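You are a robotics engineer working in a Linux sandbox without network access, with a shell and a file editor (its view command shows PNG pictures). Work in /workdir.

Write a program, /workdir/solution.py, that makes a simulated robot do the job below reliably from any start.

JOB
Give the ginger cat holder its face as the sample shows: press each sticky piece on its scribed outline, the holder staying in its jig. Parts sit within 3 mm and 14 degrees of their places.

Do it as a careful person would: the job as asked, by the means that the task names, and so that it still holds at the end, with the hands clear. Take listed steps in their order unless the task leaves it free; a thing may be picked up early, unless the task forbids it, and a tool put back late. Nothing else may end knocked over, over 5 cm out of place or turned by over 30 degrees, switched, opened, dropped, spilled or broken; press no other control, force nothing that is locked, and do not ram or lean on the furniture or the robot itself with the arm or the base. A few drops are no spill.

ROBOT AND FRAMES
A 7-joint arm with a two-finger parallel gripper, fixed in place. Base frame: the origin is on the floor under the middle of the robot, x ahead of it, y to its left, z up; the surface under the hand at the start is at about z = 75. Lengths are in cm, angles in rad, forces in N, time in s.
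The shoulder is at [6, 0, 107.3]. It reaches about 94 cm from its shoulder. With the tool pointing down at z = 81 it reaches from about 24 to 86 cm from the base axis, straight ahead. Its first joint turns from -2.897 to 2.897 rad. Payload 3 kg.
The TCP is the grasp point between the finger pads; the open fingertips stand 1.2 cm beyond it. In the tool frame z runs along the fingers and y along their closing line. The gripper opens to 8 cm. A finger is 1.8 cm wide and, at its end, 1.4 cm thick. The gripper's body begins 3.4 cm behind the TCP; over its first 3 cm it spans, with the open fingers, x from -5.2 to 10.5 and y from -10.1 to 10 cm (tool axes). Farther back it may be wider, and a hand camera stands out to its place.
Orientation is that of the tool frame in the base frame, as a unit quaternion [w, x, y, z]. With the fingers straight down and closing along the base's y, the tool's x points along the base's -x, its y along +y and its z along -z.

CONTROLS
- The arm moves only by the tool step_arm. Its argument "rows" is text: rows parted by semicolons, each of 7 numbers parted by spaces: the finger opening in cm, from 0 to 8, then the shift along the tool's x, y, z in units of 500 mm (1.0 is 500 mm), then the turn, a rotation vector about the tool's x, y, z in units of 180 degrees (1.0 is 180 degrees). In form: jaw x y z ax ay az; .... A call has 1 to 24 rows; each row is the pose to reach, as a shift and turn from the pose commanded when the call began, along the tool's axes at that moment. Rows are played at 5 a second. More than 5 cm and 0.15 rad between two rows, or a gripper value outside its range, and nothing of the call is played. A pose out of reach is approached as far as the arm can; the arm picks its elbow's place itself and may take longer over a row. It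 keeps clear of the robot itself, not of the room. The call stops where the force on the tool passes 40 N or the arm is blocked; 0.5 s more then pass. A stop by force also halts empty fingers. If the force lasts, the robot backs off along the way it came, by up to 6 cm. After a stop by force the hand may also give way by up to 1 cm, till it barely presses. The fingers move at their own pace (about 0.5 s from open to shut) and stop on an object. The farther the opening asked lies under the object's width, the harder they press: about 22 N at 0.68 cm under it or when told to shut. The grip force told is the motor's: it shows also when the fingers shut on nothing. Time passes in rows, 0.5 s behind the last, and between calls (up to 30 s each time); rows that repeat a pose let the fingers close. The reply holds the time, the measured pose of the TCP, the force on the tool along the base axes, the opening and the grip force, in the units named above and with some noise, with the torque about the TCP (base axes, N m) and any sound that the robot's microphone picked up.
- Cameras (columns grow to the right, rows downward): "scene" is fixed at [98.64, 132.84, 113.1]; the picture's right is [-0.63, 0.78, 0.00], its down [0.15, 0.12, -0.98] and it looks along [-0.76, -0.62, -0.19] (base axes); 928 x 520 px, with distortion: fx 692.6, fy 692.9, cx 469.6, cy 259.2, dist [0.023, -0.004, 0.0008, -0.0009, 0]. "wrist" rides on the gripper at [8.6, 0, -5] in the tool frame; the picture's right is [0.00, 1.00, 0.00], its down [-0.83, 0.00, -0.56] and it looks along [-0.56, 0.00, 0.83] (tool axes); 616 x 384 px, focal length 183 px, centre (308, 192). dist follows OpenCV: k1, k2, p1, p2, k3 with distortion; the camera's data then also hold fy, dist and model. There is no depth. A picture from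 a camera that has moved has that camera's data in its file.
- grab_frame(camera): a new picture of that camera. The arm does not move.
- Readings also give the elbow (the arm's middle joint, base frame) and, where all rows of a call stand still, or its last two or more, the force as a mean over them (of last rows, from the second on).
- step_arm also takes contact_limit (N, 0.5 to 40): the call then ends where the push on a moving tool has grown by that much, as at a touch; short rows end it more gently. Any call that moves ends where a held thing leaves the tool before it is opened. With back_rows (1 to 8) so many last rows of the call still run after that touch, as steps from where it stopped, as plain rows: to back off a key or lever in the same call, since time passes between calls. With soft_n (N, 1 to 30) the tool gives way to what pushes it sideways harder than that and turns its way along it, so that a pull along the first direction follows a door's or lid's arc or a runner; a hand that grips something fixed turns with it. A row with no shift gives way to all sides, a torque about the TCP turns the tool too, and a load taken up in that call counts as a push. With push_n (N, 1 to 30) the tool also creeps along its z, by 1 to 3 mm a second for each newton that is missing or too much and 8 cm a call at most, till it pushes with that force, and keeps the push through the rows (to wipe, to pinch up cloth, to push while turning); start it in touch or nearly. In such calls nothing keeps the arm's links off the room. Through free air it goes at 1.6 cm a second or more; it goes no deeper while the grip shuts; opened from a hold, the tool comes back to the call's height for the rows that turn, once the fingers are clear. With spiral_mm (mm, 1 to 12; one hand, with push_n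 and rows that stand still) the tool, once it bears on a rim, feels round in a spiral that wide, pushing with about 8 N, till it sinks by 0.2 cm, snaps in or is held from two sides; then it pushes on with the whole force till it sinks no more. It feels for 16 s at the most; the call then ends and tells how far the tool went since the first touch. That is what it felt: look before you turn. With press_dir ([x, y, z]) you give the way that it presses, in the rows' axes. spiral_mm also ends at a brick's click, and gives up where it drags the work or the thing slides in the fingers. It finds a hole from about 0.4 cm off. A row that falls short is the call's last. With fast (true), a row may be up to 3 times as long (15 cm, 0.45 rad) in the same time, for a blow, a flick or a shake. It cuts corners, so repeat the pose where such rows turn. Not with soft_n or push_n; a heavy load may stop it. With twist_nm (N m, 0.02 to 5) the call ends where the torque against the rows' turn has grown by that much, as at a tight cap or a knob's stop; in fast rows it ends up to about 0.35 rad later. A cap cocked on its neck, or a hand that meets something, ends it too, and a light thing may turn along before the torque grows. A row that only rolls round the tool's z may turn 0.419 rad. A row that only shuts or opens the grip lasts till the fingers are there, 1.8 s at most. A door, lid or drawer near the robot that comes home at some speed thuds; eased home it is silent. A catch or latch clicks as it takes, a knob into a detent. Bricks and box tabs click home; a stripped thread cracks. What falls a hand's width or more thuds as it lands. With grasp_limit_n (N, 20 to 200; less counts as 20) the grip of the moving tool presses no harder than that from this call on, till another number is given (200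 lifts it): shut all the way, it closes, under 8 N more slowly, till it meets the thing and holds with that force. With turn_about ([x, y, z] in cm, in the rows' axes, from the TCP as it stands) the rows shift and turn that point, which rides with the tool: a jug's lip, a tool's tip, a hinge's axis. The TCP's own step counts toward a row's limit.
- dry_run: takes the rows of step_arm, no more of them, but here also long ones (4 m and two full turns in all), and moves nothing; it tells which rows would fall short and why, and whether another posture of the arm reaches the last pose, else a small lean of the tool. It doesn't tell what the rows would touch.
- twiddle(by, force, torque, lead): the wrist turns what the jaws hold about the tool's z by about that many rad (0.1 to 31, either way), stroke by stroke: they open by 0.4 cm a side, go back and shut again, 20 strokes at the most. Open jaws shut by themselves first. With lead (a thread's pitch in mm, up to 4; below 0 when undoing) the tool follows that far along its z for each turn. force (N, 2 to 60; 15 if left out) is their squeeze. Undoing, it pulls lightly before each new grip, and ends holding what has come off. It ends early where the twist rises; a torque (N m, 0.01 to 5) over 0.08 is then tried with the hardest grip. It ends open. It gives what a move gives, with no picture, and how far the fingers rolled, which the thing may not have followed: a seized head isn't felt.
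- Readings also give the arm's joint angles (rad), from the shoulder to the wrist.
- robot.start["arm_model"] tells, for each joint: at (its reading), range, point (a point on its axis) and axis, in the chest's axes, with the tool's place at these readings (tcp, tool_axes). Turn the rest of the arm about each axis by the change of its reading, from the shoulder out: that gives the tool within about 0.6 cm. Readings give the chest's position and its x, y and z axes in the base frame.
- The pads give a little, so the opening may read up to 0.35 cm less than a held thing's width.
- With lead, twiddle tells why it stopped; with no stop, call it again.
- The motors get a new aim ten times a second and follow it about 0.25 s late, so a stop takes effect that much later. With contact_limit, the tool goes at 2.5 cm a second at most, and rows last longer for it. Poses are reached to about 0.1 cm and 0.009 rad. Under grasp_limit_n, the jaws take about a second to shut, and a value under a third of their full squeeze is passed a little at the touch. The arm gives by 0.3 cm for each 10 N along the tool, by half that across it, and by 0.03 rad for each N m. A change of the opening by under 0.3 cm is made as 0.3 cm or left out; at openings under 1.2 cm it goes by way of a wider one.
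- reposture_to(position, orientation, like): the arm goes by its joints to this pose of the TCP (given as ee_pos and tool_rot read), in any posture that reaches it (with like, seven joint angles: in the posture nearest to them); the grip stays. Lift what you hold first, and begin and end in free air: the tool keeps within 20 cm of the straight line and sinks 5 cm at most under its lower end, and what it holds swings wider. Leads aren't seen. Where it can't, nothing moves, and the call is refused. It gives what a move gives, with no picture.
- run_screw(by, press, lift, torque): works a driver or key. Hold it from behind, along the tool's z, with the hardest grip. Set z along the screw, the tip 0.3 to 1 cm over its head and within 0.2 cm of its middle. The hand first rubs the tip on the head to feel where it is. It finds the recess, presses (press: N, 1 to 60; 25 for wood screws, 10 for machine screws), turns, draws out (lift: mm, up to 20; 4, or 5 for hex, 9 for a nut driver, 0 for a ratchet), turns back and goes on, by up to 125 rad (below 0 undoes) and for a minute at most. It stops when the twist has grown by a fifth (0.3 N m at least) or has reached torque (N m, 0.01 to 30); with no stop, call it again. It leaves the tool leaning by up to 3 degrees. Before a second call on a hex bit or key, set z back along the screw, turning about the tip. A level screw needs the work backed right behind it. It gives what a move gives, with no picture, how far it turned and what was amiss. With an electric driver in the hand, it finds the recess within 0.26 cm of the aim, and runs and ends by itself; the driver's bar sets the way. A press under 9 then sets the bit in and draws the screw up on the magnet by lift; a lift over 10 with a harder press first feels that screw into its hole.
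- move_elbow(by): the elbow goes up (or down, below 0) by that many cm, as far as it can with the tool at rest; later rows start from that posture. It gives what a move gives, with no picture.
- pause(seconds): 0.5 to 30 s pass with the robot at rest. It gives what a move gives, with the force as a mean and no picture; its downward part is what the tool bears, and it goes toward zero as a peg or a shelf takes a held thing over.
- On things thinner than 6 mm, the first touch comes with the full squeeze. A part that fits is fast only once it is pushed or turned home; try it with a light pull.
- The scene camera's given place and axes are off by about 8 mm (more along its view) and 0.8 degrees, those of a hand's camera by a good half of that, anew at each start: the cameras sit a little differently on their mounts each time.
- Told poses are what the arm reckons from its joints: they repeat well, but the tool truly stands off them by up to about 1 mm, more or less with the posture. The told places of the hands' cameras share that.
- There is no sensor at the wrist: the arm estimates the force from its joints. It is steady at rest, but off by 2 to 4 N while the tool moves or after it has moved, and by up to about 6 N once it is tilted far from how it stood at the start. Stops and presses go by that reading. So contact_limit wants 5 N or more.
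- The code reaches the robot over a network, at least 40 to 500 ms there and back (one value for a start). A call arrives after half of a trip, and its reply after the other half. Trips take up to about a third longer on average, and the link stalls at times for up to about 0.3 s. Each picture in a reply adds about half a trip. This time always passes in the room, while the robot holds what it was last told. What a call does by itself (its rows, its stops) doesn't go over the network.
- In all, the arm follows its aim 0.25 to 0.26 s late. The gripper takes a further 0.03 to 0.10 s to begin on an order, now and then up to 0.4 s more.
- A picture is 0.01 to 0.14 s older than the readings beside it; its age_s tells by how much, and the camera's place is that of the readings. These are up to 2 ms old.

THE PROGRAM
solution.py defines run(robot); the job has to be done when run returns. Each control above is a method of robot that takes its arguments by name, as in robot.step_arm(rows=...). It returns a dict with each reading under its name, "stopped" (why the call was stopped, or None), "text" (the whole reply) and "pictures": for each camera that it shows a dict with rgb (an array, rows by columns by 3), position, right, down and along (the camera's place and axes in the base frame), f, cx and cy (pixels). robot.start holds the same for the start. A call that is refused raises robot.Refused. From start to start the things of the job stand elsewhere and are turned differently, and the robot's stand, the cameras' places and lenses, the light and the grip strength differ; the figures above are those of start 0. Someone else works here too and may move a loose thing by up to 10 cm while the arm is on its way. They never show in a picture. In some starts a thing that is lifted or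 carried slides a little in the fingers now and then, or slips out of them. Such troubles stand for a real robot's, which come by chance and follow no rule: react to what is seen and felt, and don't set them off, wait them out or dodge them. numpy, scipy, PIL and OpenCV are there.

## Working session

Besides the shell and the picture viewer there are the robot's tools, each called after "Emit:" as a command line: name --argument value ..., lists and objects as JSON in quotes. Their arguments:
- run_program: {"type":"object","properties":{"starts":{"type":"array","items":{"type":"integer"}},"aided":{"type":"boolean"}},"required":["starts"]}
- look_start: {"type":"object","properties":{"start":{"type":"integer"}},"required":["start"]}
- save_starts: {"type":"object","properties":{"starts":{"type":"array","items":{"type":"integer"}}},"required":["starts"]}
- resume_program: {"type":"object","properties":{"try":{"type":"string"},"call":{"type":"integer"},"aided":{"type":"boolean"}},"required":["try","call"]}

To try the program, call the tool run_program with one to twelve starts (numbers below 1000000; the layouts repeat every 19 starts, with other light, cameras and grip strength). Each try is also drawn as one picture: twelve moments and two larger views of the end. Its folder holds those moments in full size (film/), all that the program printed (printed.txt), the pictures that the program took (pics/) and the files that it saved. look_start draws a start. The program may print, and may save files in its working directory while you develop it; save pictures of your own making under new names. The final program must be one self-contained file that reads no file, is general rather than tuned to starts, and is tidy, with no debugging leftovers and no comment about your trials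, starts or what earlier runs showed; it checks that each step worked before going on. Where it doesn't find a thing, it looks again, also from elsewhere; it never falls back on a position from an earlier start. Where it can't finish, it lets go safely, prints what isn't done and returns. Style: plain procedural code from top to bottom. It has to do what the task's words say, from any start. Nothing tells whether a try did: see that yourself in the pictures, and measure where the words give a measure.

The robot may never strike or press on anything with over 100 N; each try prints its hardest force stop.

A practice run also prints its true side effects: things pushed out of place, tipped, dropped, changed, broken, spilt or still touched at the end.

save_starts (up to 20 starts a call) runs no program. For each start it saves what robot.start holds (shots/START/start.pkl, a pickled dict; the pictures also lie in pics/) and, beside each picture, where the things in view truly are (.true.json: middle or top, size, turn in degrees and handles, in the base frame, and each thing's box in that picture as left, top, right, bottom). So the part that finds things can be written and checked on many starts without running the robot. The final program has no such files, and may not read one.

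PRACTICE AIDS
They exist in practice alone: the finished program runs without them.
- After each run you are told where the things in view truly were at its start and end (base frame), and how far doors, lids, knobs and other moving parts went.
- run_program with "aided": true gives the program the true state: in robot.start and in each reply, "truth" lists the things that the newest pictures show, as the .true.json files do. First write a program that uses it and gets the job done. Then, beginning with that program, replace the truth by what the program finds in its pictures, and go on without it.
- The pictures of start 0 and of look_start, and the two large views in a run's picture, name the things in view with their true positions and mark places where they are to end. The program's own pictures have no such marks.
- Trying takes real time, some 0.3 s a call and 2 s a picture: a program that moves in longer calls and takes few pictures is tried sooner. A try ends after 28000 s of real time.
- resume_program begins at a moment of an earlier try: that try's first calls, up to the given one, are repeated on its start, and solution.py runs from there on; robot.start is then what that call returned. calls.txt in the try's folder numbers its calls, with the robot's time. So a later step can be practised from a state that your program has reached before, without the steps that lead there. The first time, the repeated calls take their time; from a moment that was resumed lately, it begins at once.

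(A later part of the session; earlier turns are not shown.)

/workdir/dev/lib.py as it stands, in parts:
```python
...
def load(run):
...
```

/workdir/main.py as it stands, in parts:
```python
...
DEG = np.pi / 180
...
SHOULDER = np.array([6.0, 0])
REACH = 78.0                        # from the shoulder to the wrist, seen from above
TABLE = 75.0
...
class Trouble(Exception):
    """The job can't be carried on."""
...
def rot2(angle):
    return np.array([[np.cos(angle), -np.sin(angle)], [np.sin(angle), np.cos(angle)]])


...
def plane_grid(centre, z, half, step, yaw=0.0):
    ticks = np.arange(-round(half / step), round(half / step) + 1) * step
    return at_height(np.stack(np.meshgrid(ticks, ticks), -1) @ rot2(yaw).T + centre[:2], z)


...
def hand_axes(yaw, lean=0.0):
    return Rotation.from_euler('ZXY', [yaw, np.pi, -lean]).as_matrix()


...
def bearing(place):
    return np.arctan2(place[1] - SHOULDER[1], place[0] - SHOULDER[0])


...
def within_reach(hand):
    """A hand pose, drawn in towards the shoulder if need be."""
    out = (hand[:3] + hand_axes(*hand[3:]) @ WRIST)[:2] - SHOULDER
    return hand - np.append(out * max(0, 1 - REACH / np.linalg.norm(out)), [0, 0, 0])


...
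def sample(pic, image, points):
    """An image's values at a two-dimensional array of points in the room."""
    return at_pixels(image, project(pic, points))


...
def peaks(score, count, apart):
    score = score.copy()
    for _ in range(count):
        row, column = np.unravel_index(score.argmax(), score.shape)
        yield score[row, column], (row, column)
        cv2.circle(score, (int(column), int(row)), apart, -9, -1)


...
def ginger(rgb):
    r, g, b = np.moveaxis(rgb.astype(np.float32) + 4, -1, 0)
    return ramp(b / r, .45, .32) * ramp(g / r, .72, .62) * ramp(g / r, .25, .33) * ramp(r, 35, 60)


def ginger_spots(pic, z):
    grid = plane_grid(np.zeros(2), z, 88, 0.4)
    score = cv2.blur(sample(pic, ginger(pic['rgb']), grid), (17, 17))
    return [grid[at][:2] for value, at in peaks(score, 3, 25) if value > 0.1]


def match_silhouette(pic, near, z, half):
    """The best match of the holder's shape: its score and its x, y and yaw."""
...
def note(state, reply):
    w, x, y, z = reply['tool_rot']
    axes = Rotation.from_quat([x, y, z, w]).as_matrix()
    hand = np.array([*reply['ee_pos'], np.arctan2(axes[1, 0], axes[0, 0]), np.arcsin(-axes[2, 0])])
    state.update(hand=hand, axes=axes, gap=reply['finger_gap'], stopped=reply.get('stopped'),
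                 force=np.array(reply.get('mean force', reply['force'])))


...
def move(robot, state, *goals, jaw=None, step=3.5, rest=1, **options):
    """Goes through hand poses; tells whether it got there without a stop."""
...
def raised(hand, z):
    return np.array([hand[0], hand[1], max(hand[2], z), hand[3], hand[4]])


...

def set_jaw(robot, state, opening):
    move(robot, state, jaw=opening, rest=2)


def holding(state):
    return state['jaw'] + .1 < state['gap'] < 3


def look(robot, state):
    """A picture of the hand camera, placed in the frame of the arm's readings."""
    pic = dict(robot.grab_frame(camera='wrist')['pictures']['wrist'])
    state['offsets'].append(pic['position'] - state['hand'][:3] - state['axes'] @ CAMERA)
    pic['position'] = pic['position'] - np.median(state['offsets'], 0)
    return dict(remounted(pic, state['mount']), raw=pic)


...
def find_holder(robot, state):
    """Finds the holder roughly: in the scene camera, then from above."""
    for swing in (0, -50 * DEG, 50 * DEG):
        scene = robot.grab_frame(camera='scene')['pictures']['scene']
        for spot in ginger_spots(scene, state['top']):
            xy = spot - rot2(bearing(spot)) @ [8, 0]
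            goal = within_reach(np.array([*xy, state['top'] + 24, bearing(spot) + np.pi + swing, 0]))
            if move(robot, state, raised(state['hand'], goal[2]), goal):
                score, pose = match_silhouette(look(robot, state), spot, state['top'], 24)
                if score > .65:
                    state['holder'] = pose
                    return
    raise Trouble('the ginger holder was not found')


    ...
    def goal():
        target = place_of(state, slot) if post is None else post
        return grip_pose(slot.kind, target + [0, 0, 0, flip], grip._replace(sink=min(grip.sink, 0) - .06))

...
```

View /workdir/runs/024_start111/pics/001_scene.png

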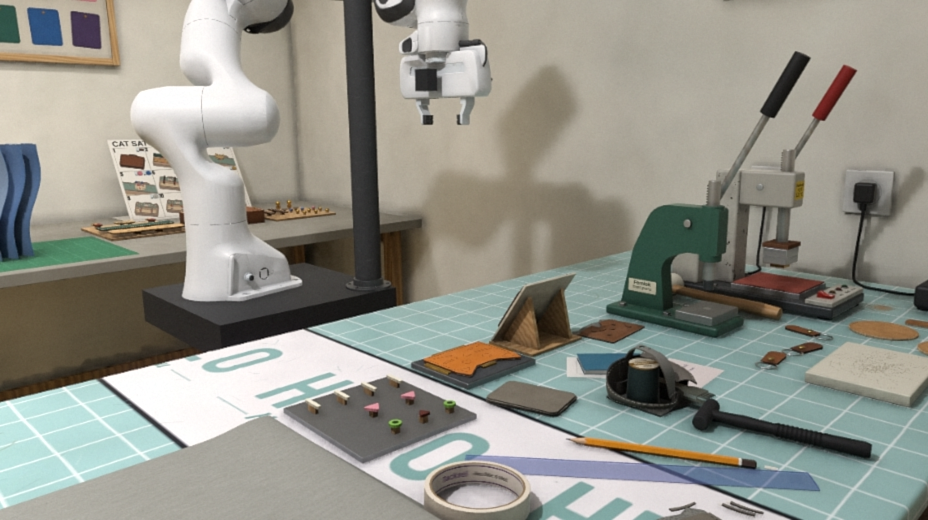

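```bash
cd /workdir; python - <<'E'
import pickle,numpy as np,glob
np.set_printoptions(precision=2,suppress=True,linewidth=200,floatmode='fixed',sign=' ')
D=pickle.load(open('runs/024_start111/log.pkl','rb')); L=D['log']
print(L[1]['reply']['text']); print(L[1]['args'])
for j in D['start']['arm_model']['joints'] if 'joints' in D['start']['arm_model'] else [D['start']['arm_model']]: print(j)
for r in sorted(glob.glob('runs/024*/log.pkl')+glob.glob('runs/018*/log.pkl')+glob.glob('runs/017*/log.pkl')):
    D=pickle.load(open(r,'rb')); L=D['log']
    J=np.array([e['reply']['joint angles'] for e in L if e['name']=='step_arm'])
    print(r[5:-8],np.array(D['start']['ee_pos']).round(0),np.array(D['start']['joint angles']),'->',J[0],'med',np.median(J,0))
E
```

```text
clock: 4.9
ee_pos: [-2.55, 52.71, 101.44]
tool_rot: [-0.003, -0.617, 0.787, -0.001]
force: [0.3, -0.3, 0.2]
moment: [0.15, -0.01, 0.08]
finger_gap: 8.0
grasp_force: 0.0
joint angles: [-0.073, -1.337, 1.339, 2.084, 1.251, 1.658, -0.386]
elbow: [-23.6, 10.21, 116.5]
out of reach, approached as far as the arm can: row 12 (row 12: the arm would meet the robot's body; short by 1.2 cm and 0.07 rad)
joints allow a turn about the tool's z of: [2.443, 0.0]
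chest position: [0.02, 0.01, 107.3]
chest axes: [[1.0, -0.0001, 0.0], [0.0001, 1.0, 0.0], [0.0, 0.0, 1.0]]
{'rows': '8.000000 0.000000 0.000000 0.000000 -0.000001 -0.000000 0.000000;8.000000 -0.034985 0.033025 0.010331 -0.000078 0.000049 -0.040223;8.000000 -0.069971 0.066050 0.020663 -0.000149 0.000097 -0.080446;8.000000 -0.104956 0.099076 0.030994 -0.000214 0.000145 -0.120669;8.000000 -0.139942 0.132101 0.041326 -0.000273 0.000192 -0.160892;8.000000 -0.174927 0.165126 0.051657 -0.000325 0.000236 -0.201115;8.000000 -0.209913 0.198151 0.061989 -0.000372 0.000279 -0.241338;8.000000 -0.244898 0.231177 0.072320 -0.000412 0.000320 -0.281561;8.000000 -0.279884 0.264202 0.082652 -0.000446 0.000357 -0.321784;8.000000 -0.314869 0.297227 0.092983 -0.000474 0.000392 -0.362007;8.000000 -0.349855 0.330252 0.103315 -0.000496 0.000422 -0.402230;8.000000 -0.384840 0.363278 0.113646 -0.000511 0.000449 -0.442453;8.000000 -0.419826 0.396303 0.123978 -0.000520 0.000470 -0.482676;8.000000 -0.454811 0.429328 0.134309 -0.000523 0.000486 -0.522899;8.000000 -0.454811 0.429328 0.134309 -0.000523 0.000486 -0.522899'}
{'at': [0.99693, -0.70843, 1.07442, 2.36614, 0.64822, 1.23971, 1.70519], 'range': [[-2.86234, 2.86234], [-1.72788, 1.72788], [-2.86234, 2.86234], [0.10472, 3.03687], [-2.86234, 2.86234], [-0.57596, 3.12414], [-3.64774, 2.07694]], 'point': [[6.0, 0.0, 0.0], [6.0, 0.0, 0.0], [-5.16, -17.27, 23.99], [-9.64, -10.83, 26.55], [-19.76, 26.6, 20.27], [-19.76, 26.6, 20.27], [-20.93, 35.32, 9.57]], 'axis': [[0.0, 0.0, 1.0], [-0.8398, 0.5429, 0.0], [-0.3532, -0.5465, 0.7593], [-0.7624, -0.3022, -0.5722], [-0.1273, 0.937, -0.3254], [-0.9908, -0.1351, -0.0016], [0.0016, 0.0, -1.0]], 'slides': [False, False, False, False, False, False, False], 'tcp': [-20.91, 35.32, -0.43], 'tool_axes': [[-1.0, -0.0012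, -0.0016], [-0.0012, 1.0, 0.0], [0.0016, 0.0, -1.0]]}
017_start10 [-14.00  53.00 102.00] [ 2.17  0.10 -0.25  2.08  0.03  0.97  1.90] -> [ 1.93 -0.13 -0.39  2.40 -0.07  0.86  0.05] med [ 1.35  0.58  0.15  2.13 -0.02  0.49 -1.60]
017_start11 [  36.00   33.00  104.00] [ 0.82 -0.28  0.01  2.46  0.00  0.97  0.82] -> [ 1.24 -0.14  0.28  2.42  0.04  0.85 -0.04] med [ 0.82  0.73  0.64  2.02 -0.62  0.64 -1.04]
017_start3 [-20.00  48.00 100.00] [ 2.16  0.06 -0.10  2.18  0.01  0.91  2.06] -> [ 1.91 -0.13 -0.28  2.40 -0.04  0.86  0.03] med [ 1.24  0.58  0.30  2.12 -0.13  0.49 -1.19]
017_start7 [  40.00   10.00  110.00] [ 0.27 -0.64  0.02  2.60  0.01  1.18  0.28] -> [ 0.58  0.13  0.31  2.10 -0.05  0.92  0.04] med [ 0.37  0.92  0.57  1.88 -0.50  0.65 -0.99]
017_start8 [-16.00  46.00 106.00] [ 1.44 -0.12  0.55  2.23  0.07  1.02  1.95] -> [ 1.38 -0.15  0.26  2.43  0.06  0.86 -0.05] med [ 0.92  0.68  0.62  2.10 -0.58  0.58 -0.95]
017_start9 [  46.00   29.00  109.00] [ 0.63 -0.18  0.00  2.22  0.00  1.11  0.64] -> [ 0.77 -0.08  0.09  2.35  0.01  0.87 -0.01] med [ 0.24  0.66  0.56  2.06 -0.51  0.58 -1.02]
018_start1 [  21.00   40.00  101.00] [ 1.22 -0.27  0.00  2.54  0.00  0.87  1.22] -> [ 1.40  0.17  0.20  2.03 -0.04  0.94  0.03] med [ 1.14  0.89  0.39  1.60 -0.36  0.86 -0.93]
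018_start12 [  41.00   18.00  107.00] [ 0.44 -0.47  0.04  2.56  0.02  1.05  0.46] -> [ 0.90 -0.04  0.42  2.30  0.02  0.88 -0.01] med [ 0.68  0.77  0.59  1.90 -0.52  0.76 -0.27]
018_start13 [ 33.00 -36.00 108.00] [ 0.01 -0.49 -0.85  2.35 -0.39  1.16 -0.62] -> [ 0.36 -0.32 -0.26  2.60 -0.11  0.86  0.09] med [-0.56  0.54  0.41  2.25 -0.37  0.48 -1.07]
018_start14 [-17.00  45.00 108.00] [ 1.93 -0.13  0.11  2.18  0.02  1.09  2.03] -> [ 1.62  0.22 -0.19  1.97  0.05  0.96 -0.04] med [ 1.18  0.84  0.28  1.58 -0.19  0.75 -1.45]
018_start15 [  20.00   32.00  105.00] [ 1.15 -0.60  0.01  2.71  0.01  1.03  1.15] -> [ 1.50 -0.11  0.09  2.39  0.02  0.86 -0.01] med [ 1.06  0.67  0.48  1.99 -0.41  0.68 -0.04]
018_start16 [   6.00   37.00  102.00] [ 1.29 -0.50  0.29  2.69  0.17  0.94  1.45] -> [ 1.33  0.21  0.30  1.99 -0.07  0.95  0.05] med [ 1.13  0.93  0.47  1.54 -0.43  0.88 -0.82]
018_start17 [  37.00   23.00  109.00] [ 0.66 -0.52 -0.02  2.53 -0.01  1.13  0.65] -> [ 1.10 -0.11  0.25  2.38  0.03  0.87 -0.02] med [ 0.85  0.70  0.44  1.93 -0.42  0.68 -1.06]
018_start18 [ 13.00  39.00  99.00] [ 1.38 -0.36  0.03  2.67  0.01  0.83  1.40] -> [ 1.51  0.06  0.06  2.19 -0.01  0.90  0.01] med [ 1.04  0.76  0.36  1.81 -0.37  0.71 -0.59]
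018_start2 [  37.00   29.00  108.00] [ 0.73 -0.38  0.02  2.43  0.01  1.09  0.75] -> [ 1.21  0.15  0.44  2.08 -0.08  0.93  0.06] med [ 1.10  0.98  0.51  1.51 -0.44  0.93 -0.01]
018_start7 [  40.00   10.00  110.00] [ 0.27 -0.64  0.02  2.60  0.01  1.18  0.28] -> [ 0.58  0.13  0.31  2.10 -0.05  0.92  0.04] med [ 0.32  0.82  0.52  1.74 -0.47  0.78 -0.20]
024_start100 [  26.00   34.00  101.00] [ 1.02 -0.38  0.02  2.63  0.01  0.89  1.04] -> [ 1.33  0.09  0.23  2.14 -0.03  0.91  0.02] med [ 1.07  0.92  0.50  1.40 -0.27  0.92 -1.34]
024_start101 [  44.00   23.00  101.00] [ 0.54 -0.25  0.01  2.50  0.00  0.89  0.55] -> [ 1.07  0.00  0.46  2.25 -0.00  0.89 -0.00] med [ 0.87  0.79  0.64  1.89 -0.64  0.71 -1.08]
024_start102 [  41.00   15.00  102.00] [ 0.39 -0.46  0.02  2.68  0.01  0.93  0.41] -> [ 0.66  0.04  0.24  2.21 -0.01  0.90  0.00] med [ 0.27  0.77  0.55  1.86 -0.53  0.72 -0.98]
024_start103 [ -3.00  47.00 103.00] [ 0.86 -0.26  0.87  2.36  0.24  0.97  1.58] -> [ 1.00 -0.20  0.59  2.45  0.14  0.87 -0.11] med [ 0.77  0.75  0.78  2.06 -0.81  0.70 -0.84]
024_start104 [  41.00   32.00  104.00] [ 0.74 -0.19  0.00  2.36  0.00  0.97  0.75] -> [ 0.88 -0.13  0.06  2.41  0.01  0.86 -0.00] med [ 0.30  0.63  0.44  2.06 -0.42  0.58 -0.99]
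024_start105 [  38.00   41.00  100.00] [ 0.90  0.01  0.00  2.26  0.00  0.87  0.90] -> [ 1.22 -0.09  0.32  2.36  0.04  0.87 -0.03] med [ 0.85  0.66  0.60  2.07 -0.59  0.62 -0.95]
024_start106 [  40.00   18.00  105.00] [ 0.44 -0.47  0.04  2.60  0.02  1.01  0.46] -> [ 1.10 -0.22  0.48  2.48  0.13  0.86 -0.10] med [ 0.75  0.72  0.71  2.06 -0.71  0.67 -0.98]
024_start107 [  41.00   25.00  100.00] [ 0.61 -0.24  0.01  2.54  0.00  0.85  0.62] -> [ 1.04 -0.08  0.35  2.35  0.03  0.87 -0.03] med [ 0.68  0.73  0.63  2.00 -0.62  0.67 -1.22]
024_start108 [ 36.00 -17.00 102.00] [-0.46 -0.58 -0.06  2.78 -0.04  0.95 -0.48] -> [-0.16 -0.37  0.28  2.64  0.13  0.87 -0.10] med [-0.84  0.60  0.71  2.27 -0.64  0.55 -0.84]
024_start109 [  20.00   40.00  102.00] [ 1.20 -0.30  0.02  2.54  0.01  0.90  1.22] -> [ 1.31  0.23  0.14  1.95 -0.04  0.96  0.03] med [ 1.02  0.83  0.45  1.69 -0.39  0.73 -1.18]
024_start110 [  16.00   49.00  102.00] [ 1.34 -0.09  0.02  2.30  0.00  0.93  1.36] -> [ 1.53 -0.11  0.16  2.39  0.03  0.87 -0.02] med [ 0.95  0.65  0.49  2.08 -0.44  0.59 -0.98]
024_start111 [-21.00  35.00 107.00] [ 1.00 -0.71  1.07  2.37  0.65  1.24  1.71] -> [-0.07 -1.34  1.34  2.08  1.25  1.66 -0.39] med [ 0.07 -1.46  1.22  2.31  1.34  1.73 -0.38]
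```

```bash
cd /workdir; python - <<'E'
import pickle,numpy as np,glob
np.set_printoptions(precision=2,suppress=True,linewidth=200,floatmode='fixed',sign=' ')
for r in sorted(glob.glob('shots/*/start.pkl'),key=lambda s:int(s.split('/')[1])):
    S=pickle.load(open(r,'rb'))
    print(r.split('/')[1],np.array(S['ee_pos']).round(0),np.array(S['tool_rot']),np.array(S['joint angles']),np.array(S['elbow']).round(0))
E
```

```text
0 [  22.00   36.00  100.00] [ 0.00  0.00  1.00 -0.00] [ 1.14 -0.37  0.02  2.65  0.01  0.87  1.16] [  4.00  -3.00 140.00]
1 [  21.00   40.00  101.00] [ 0.00  0.00  1.00  0.00] [ 1.22 -0.27  0.00  2.54  0.00  0.87  1.22] [  6.00  -0.00 140.00]
2 [  37.00   29.00  108.00] [ 0.00  0.00  1.00  0.00] [ 0.73 -0.38  0.02  2.43  0.01  1.09  0.75] [  3.00  -3.00 140.00]
3 [-20.00  48.00 100.00] [ 0.00  0.00  1.00  0.00] [ 2.16  0.06 -0.10  2.18  0.01  0.91  2.06] [   1.00    9.00  138.00]
4 [-15.00  46.00 107.00] [ 0.00  0.00  1.00  0.00] [ 1.45 -0.13  0.55  2.21  0.08  1.04  1.95] [   2.00    3.00  140.00]
5 [-18.00  45.00 107.00] [ 0.00  0.00  1.00  0.00] [ 2.10 -0.10 -0.04  2.20 -0.00  1.04  2.06] [   4.00    4.00  140.00]
6 [  39.00   29.00  108.00] [ 0.00  0.00  1.00  0.00] [ 0.71 -0.34  0.00  2.40  0.00  1.07  0.71] [  4.00  -2.00 140.00]
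7 [  40.00   10.00  110.00] [ 0.00  0.00  1.00  0.00] [ 0.27 -0.64  0.02  2.60  0.01  1.18  0.28] [ -6.00  -3.00 138.00]
8 [-16.00  46.00 106.00] [ 0.00 -0.00  1.00  0.00] [ 1.44 -0.12  0.55  2.23  0.07  1.02  1.95] [   2.00    4.00  140.00]
9 [  46.00   29.00  109.00] [ 0.00  0.00  1.00  0.00] [ 0.63 -0.18  0.00  2.22  0.00  1.11  0.64] [   8.00    1.00  140.00]
10 [-14.00  53.00 102.00] [ 0.00  0.00  1.00  0.00] [ 2.17  0.10 -0.25  2.08  0.03  0.97  1.90] [   1.00   10.00  138.00]
11 [  36.00   33.00  104.00] [ 0.00  0.00  1.00  0.00] [ 0.82 -0.28  0.01  2.46  0.00  0.97  0.82] [  5.00  -1.00 140.00]
12 [  41.00   18.00  107.00] [ 0.00  0.00  1.00  0.00] [ 0.44 -0.47  0.04  2.56  0.02  1.05  0.46] [ -0.00  -3.00 139.00]
13 [ 33.00 -36.00 108.00] [ 0.00 -0.00  1.00  0.00] [ 0.01 -0.49 -0.85  2.35 -0.39  1.16 -0.62] [ -4.00  -6.00 138.00]
14 [-17.00  45.00 108.00] [ 0.00  0.00  1.00  0.00] [ 1.93 -0.13  0.11  2.18  0.02  1.09  2.03] [   4.00    4.00  140.00]
15 [  20.00   32.00  105.00] [ 0.00  0.00  1.00 -0.00] [ 1.15 -0.60  0.01  2.71  0.01  1.03  1.15] [  1.00 -10.00 138.00]
16 [   6.00   37.00  102.00] [-0.00  0.00  1.00  0.00] [ 1.29 -0.50  0.29  2.69  0.17  0.94  1.45] [  2.00  -7.00 139.00]
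17 [  37.00   23.00  109.00] [ 0.00  0.00  1.00  0.00] [ 0.66 -0.52 -0.02  2.53 -0.01  1.13  0.65] [ -1.00  -5.00 139.00]
18 [ 13.00  39.00  99.00] [ 0.00  0.00  1.00 -0.00] [ 1.38 -0.36  0.03  2.67  0.01  0.83  1.40] [  5.00  -3.00 140.00]
```

```bash
cd /workdir; ls runs/024_start100/film runs/024_start100/pics; cat runs/024_start100/calls.txt | tail -9; python - <<'E'
import pickle,numpy as np,glob,cv2
import main as M
np.set_printoptions(precision=2,suppress=True,linewidth=200,floatmode='fixed',sign=' ')
for r in sorted(glob.glob('shots/*/start.pkl'),key=lambda s:int(s.split('/')[1]))+sorted(glob.glob('runs/024*/log.pkl')):
    S=pickle.load(open(r,'rb')); S=S.get('start',S)
    p=S['pictures']['scene']
    g=M.plane_grid(np.zeros(2),76.2,88,.4)
    sc=cv2.blur(M.sample(p,M.ginger(p['rgb']),g),(17,17))
    print(r.split('/')[1],' '.join('%.2f(%.0f,%.0f)'%(v,*g[at][:2]) for v,at in M.peaks(sc,4,25)))
E
```

```text
runs/024_start100/film:
00_0s.png
01_0s.png
02_7s.png
03_13s.png
04_19s.png
05_26s.png
06_35s.png
07_41s.png
08_46s.png
09_52s.png
10_58s.png
11_58s.png

runs/024_start100/pics:
000_scene.json
000_scene.png
000_wrist.json
000_wrist.png
001_scene.json
001_scene.png
003_wrist.json
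003_wrist.png
006_wrist.json
006_wrist.png
008_wrist.json
008_wrist.png
011_wrist.json
011_wrist.png
013_wrist.json
013_wrist.png
016_wrist.json
016_wrist.png
018_wrist.json
018_wrist.png
026_wrist.json
026_wrist.png
028_wrist.json
028_wrist.png
031_wrist.json
031_wrist.png
27 44.8 s step_arm
28 46.5 s step_arm
29 47.6 s step_arm
30 49.0 s step_arm
31 50.7 s step_arm
32 52.4 s step_arm
33 53.7 s step_arm
34 55.2 s step_arm
35 57.7 s step_arm
0 0.93(10,62) 0.74(-35,-88) 0.62(-24,-84) 0.48(-26,-74)
1 0.99(4,66) 0.58(-61,81) 0.39(32,-7) 0.28(22,-7)
2 0.95(2,65) 0.51(49,26) 0.50(38,26) 0.48(28,26)
3 0.99(3,56) 0.49(-32,-88) 0.27(-65,71) 0.14(-49,-32)
4 0.98(0,54) 0.16(-55,-44) 0.13(-72,65) 0.13(8,83)
5 0.99(9,66) 0.59(-19,-79) 0.49(-59,78) 0.38(41,13)
6 0.98(8,60) 0.76(-22,-88) 0.52(-60,73) 0.45(61,0)
7 0.85(47,50) 0.24(-79,-36) 0.14(-69,-33) 0.13(-42,24)
8 0.98(2,55) 0.17(-24,-88) 0.15(7,85) 0.13(29,19)
9 0.91(44,43) 0.28(1,-16) 0.27(-15,0) 0.16(10,26)
10 0.95(8,56) 0.28(-33,-88) 0.27(-20,-88) 0.13(-26,-80)
11 0.99(9,55) 0.69(84,-20) 0.66(71,-19) 0.64(30,-19)
12 0.99(21,57) 0.64(-20,-87) 0.42(51,-20) 0.42(-43,73)
13 0.99(55,5) 0.65(71,69) 0.55(-26,-30) 0.48(-26,-18)
14 0.94(15,67) 0.60(-17,-81) 0.27(-15,-71) 0.11(-10,-62)
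15 0.98(5,56) 0.40(-20,-88) 0.36(-64,69) 0.20(10,85)
16 0.99(3,67) 0.97(-41,-74) 0.70(34,14) 0.68(-61,83)
17 0.99(18,55) 0.22(-51,69) 0.21(52,-8) 0.17(38,-8)
18 0.97(6,62) 0.31(41,-28) 0.28(30,-20) 0.20(26,-30)
024_start100 1.00(7,63) 0.65(-67,78) 0.61(38,-12) 0.58(26,-13)
024_start101 1.00(8,60) 0.57(42,15) 0.51(-48,-38) 0.51(32,15)
024_start102 0.91(44,48) 0.07(68,63) 0.07(17,-25) 0.05(10,-17)
024_start103 1.00(4,54) 0.73(-62,70) 0.61(33,-7) 0.56(23,-7)
024_start104 0.91(39,45) 0.16(-60,17) 0.16(64,60) 0.10(-48,21)
024_start105 0.97(8,57) 0.46(-34,-85) 0.40(-20,-88) 0.32(-26,-79)
024_start106 0.97(6,53) 0.36(-66,66) 0.23(32,16) 0.18(50,17)
024_start107 0.98(16,56) 0.76(50,-30) 0.68(74,-30) 0.59(36,-7)
024_start108 1.00(54,5) 0.41(66,76) 0.40(6,-32) 0.39(-43,64)
024_start109 0.95(15,68) 0.61(-17,-74) 0.32(-13,-65) 0.21(-52,82)
024_start110 1.00(-1,56) 0.74(-68,71) 0.73(27,-15) 0.69(10,-15)
024_start111 0.98(1,65) 0.33(-47,-87) 0.23(-43,-78) 0.14(-70,88)
```

View /workdir/runs/024_start100/film.png

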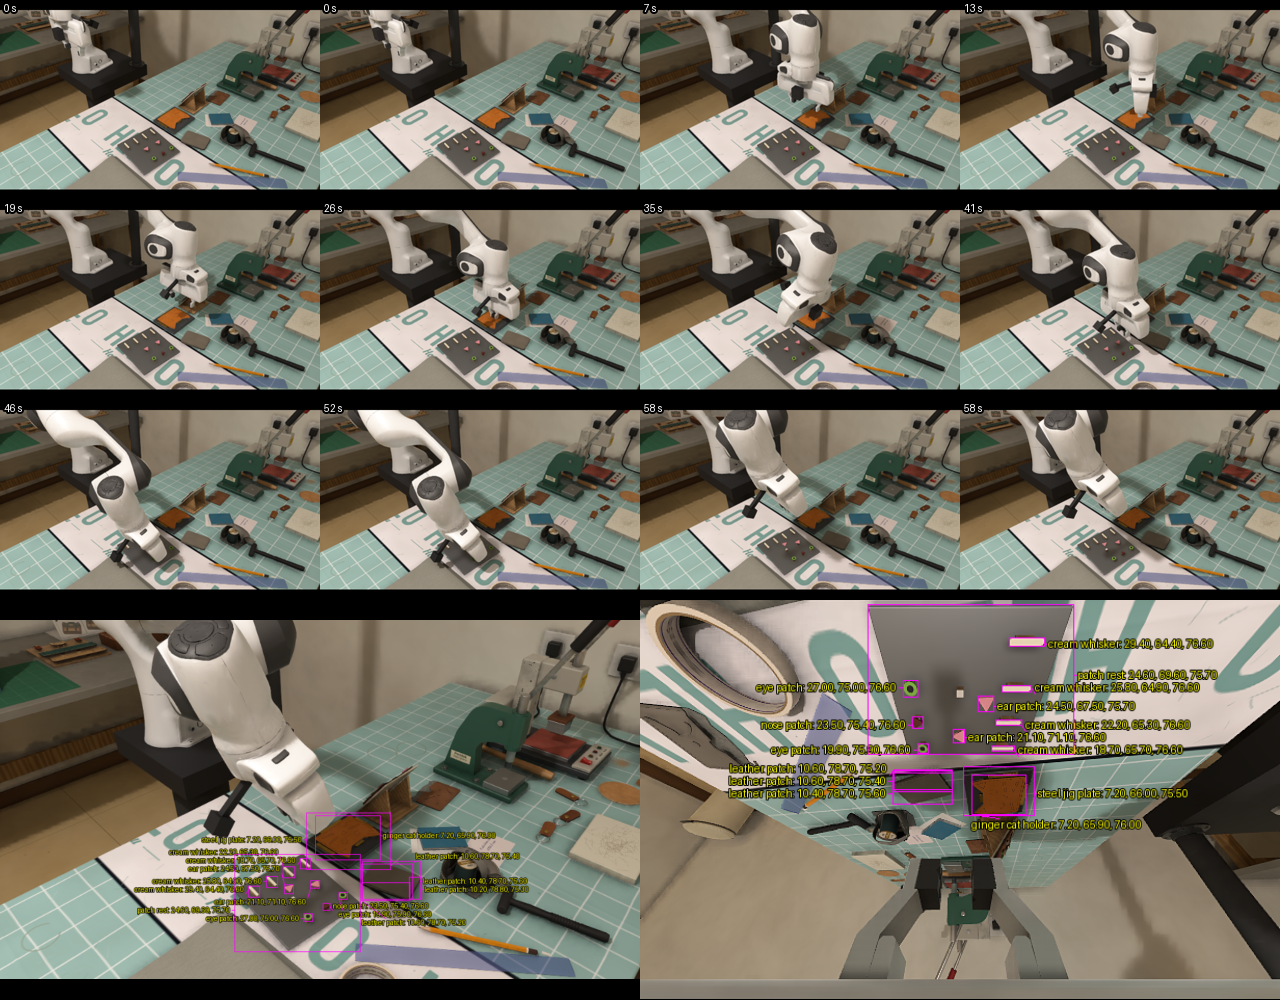

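```bash
cd /workdir; python - <<'E'
s=open('main.py').read()
s=s.replace("""    return state['jaw'] + .1 < state['gap'] < 3
""","""    return state['jaw'] + .1 < state['gap'] < 3 and 'left the tool' not in (state['stopped'] or '')
""")
s=s.replace("""    score = cv2.blur(sample(pic, ginger(pic['rgb']), grid), (17, 17))
    return [grid[at][:2] for value, at in peaks(score, 3, 25) if value > 0.1]
""","""    score = cv2.blur(sample(pic, ginger(pic['rgb']), grid), (17, 17))
    out = np.linalg.norm(grid[..., :2] - SHOULDER, axis=-1)
    return [grid[at][:2] for value, at in peaks(score * (out > 25) * (out < REACH + 6), 3, 25) if value > 0.1]
""")
s=s.replace("""def ginger_spots(pic, z):
""","""def ginger_spots(pic, z):
    \"\"\"The places within reach that look most ginger, the best first.\"\"\"
""")
s=s.replace("""def set_jaw(robot""","""def swing_to(robot, state, goal):
    \"\"\"A move high over the bench that ends with the elbow up, whatever the arm's posture was.\"\"\"
    move(robot, state, raised(state['hand'], goal[2]))
    x, y, z, w = Rotation.from_matrix(hand_axes(*goal[3:])).as_quat().tolist()
    try:
        note(state, robot.reposture_to(position=goal[:3].tolist(), orientation=[w, x, y, z],
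                                       like=[float(bearing(goal)), *ELBOW_UP]))
    except robot.Refused:
        move(robot, state, goal)


def set_jaw(robot""")
s=s.replace("""REACH = 78.0 ""","""ELBOW_UP = (0, 0, 2.25, 0, .9, 0)   # the joints after the first one in an easy posture
REACH = 78.0 """)
a=s.index("    for swing in (0, -50 * DEG, 50 * DEG):"); b=s.index("    raise Trouble('the ginger holder was not found')")
s=s[:a]+"""    for count, turn in enumerate((0, -30 * DEG, 50 * DEG), 1):
        scene = robot.grab_frame(camera='scene')['pictures']['scene']
        for spot in ginger_spots(scene, state['top'])[:count]:
            xy = spot - rot2(bearing(spot)) @ [8, 0]
            swing_to(robot, state, within_reach(np.array([*xy, state['top'] + 24, bearing(spot) + np.pi + turn, 0])))
            score, pose = match_silhouette(look(robot, state), spot, state['top'], 24)
            if score > .65:
                state['holder'] = pose
                return
"""+s[b:]
open('main.py','w').write(s)
E
python - <<'E'
import pickle,numpy as np,glob,cv2,sys
sys.path.insert(0,'/workdir'); import os; os.chdir('/workdir')
import main as M
for r in sorted(glob.glob('runs/024*/log.pkl')):
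    D=pickle.load(open(r,'rb')); S=D['start']
    L=D['log']; pic=[e for e in L if e['name']=='grab_frame' and 'wrist' in e['reply']['pictures']]
    sp=M.ginger_spots(S['pictures']['scene'],76.2)
    print(r.split('/')[1],[s.round(0).tolist() for s in sp], M.match_silhouette(pic[0]['reply']['pictures']['wrist'],sp[0],76.2,24)[0] if pic else None)
E
cat main.py dev/wrap.py > solution.py
```

```text
024_start100 [[7.0, 63.0], [38.0, -12.0], [28.0, -13.0]] 0.8790145
024_start101 [[8.0, 60.0], [42.0, 15.0], [-48.0, -38.0]] 0.88297874
024_start102 [[44.0, 48.0]] 0.8727788
024_start103 [[4.0, 54.0], [33.0, -7.0], [43.0, -7.0]] 0.8863522
024_start104 [[39.0, 45.0], [-60.0, 17.0], [64.0, 60.0]] 0.8481009
024_start105 [[8.0, 57.0], [-24.0, -78.0], [-14.0, -81.0]] 0.871782
024_start106 [[6.0, 53.0], [32.0, 16.0], [50.0, 17.0]] 0.8893909
024_start107 [[16.0, 56.0], [50.0, -30.0], [74.0, -30.0]] 0.91444165
024_start108 [[54.0, 5.0], [6.0, -32.0], [-43.0, 64.0]] 0.8987434
024_start109 [[15.0, 68.0], [-17.0, -74.0], [-13.0, -65.0]] 0.87463206
024_start110 [[-1.0, 56.0], [27.0, -15.0], [37.0, -14.0]] 0.9302083
024_start111 [[1.0, 65.0], [-45.0, -11.0], [-38.0, -3.0]] None
```

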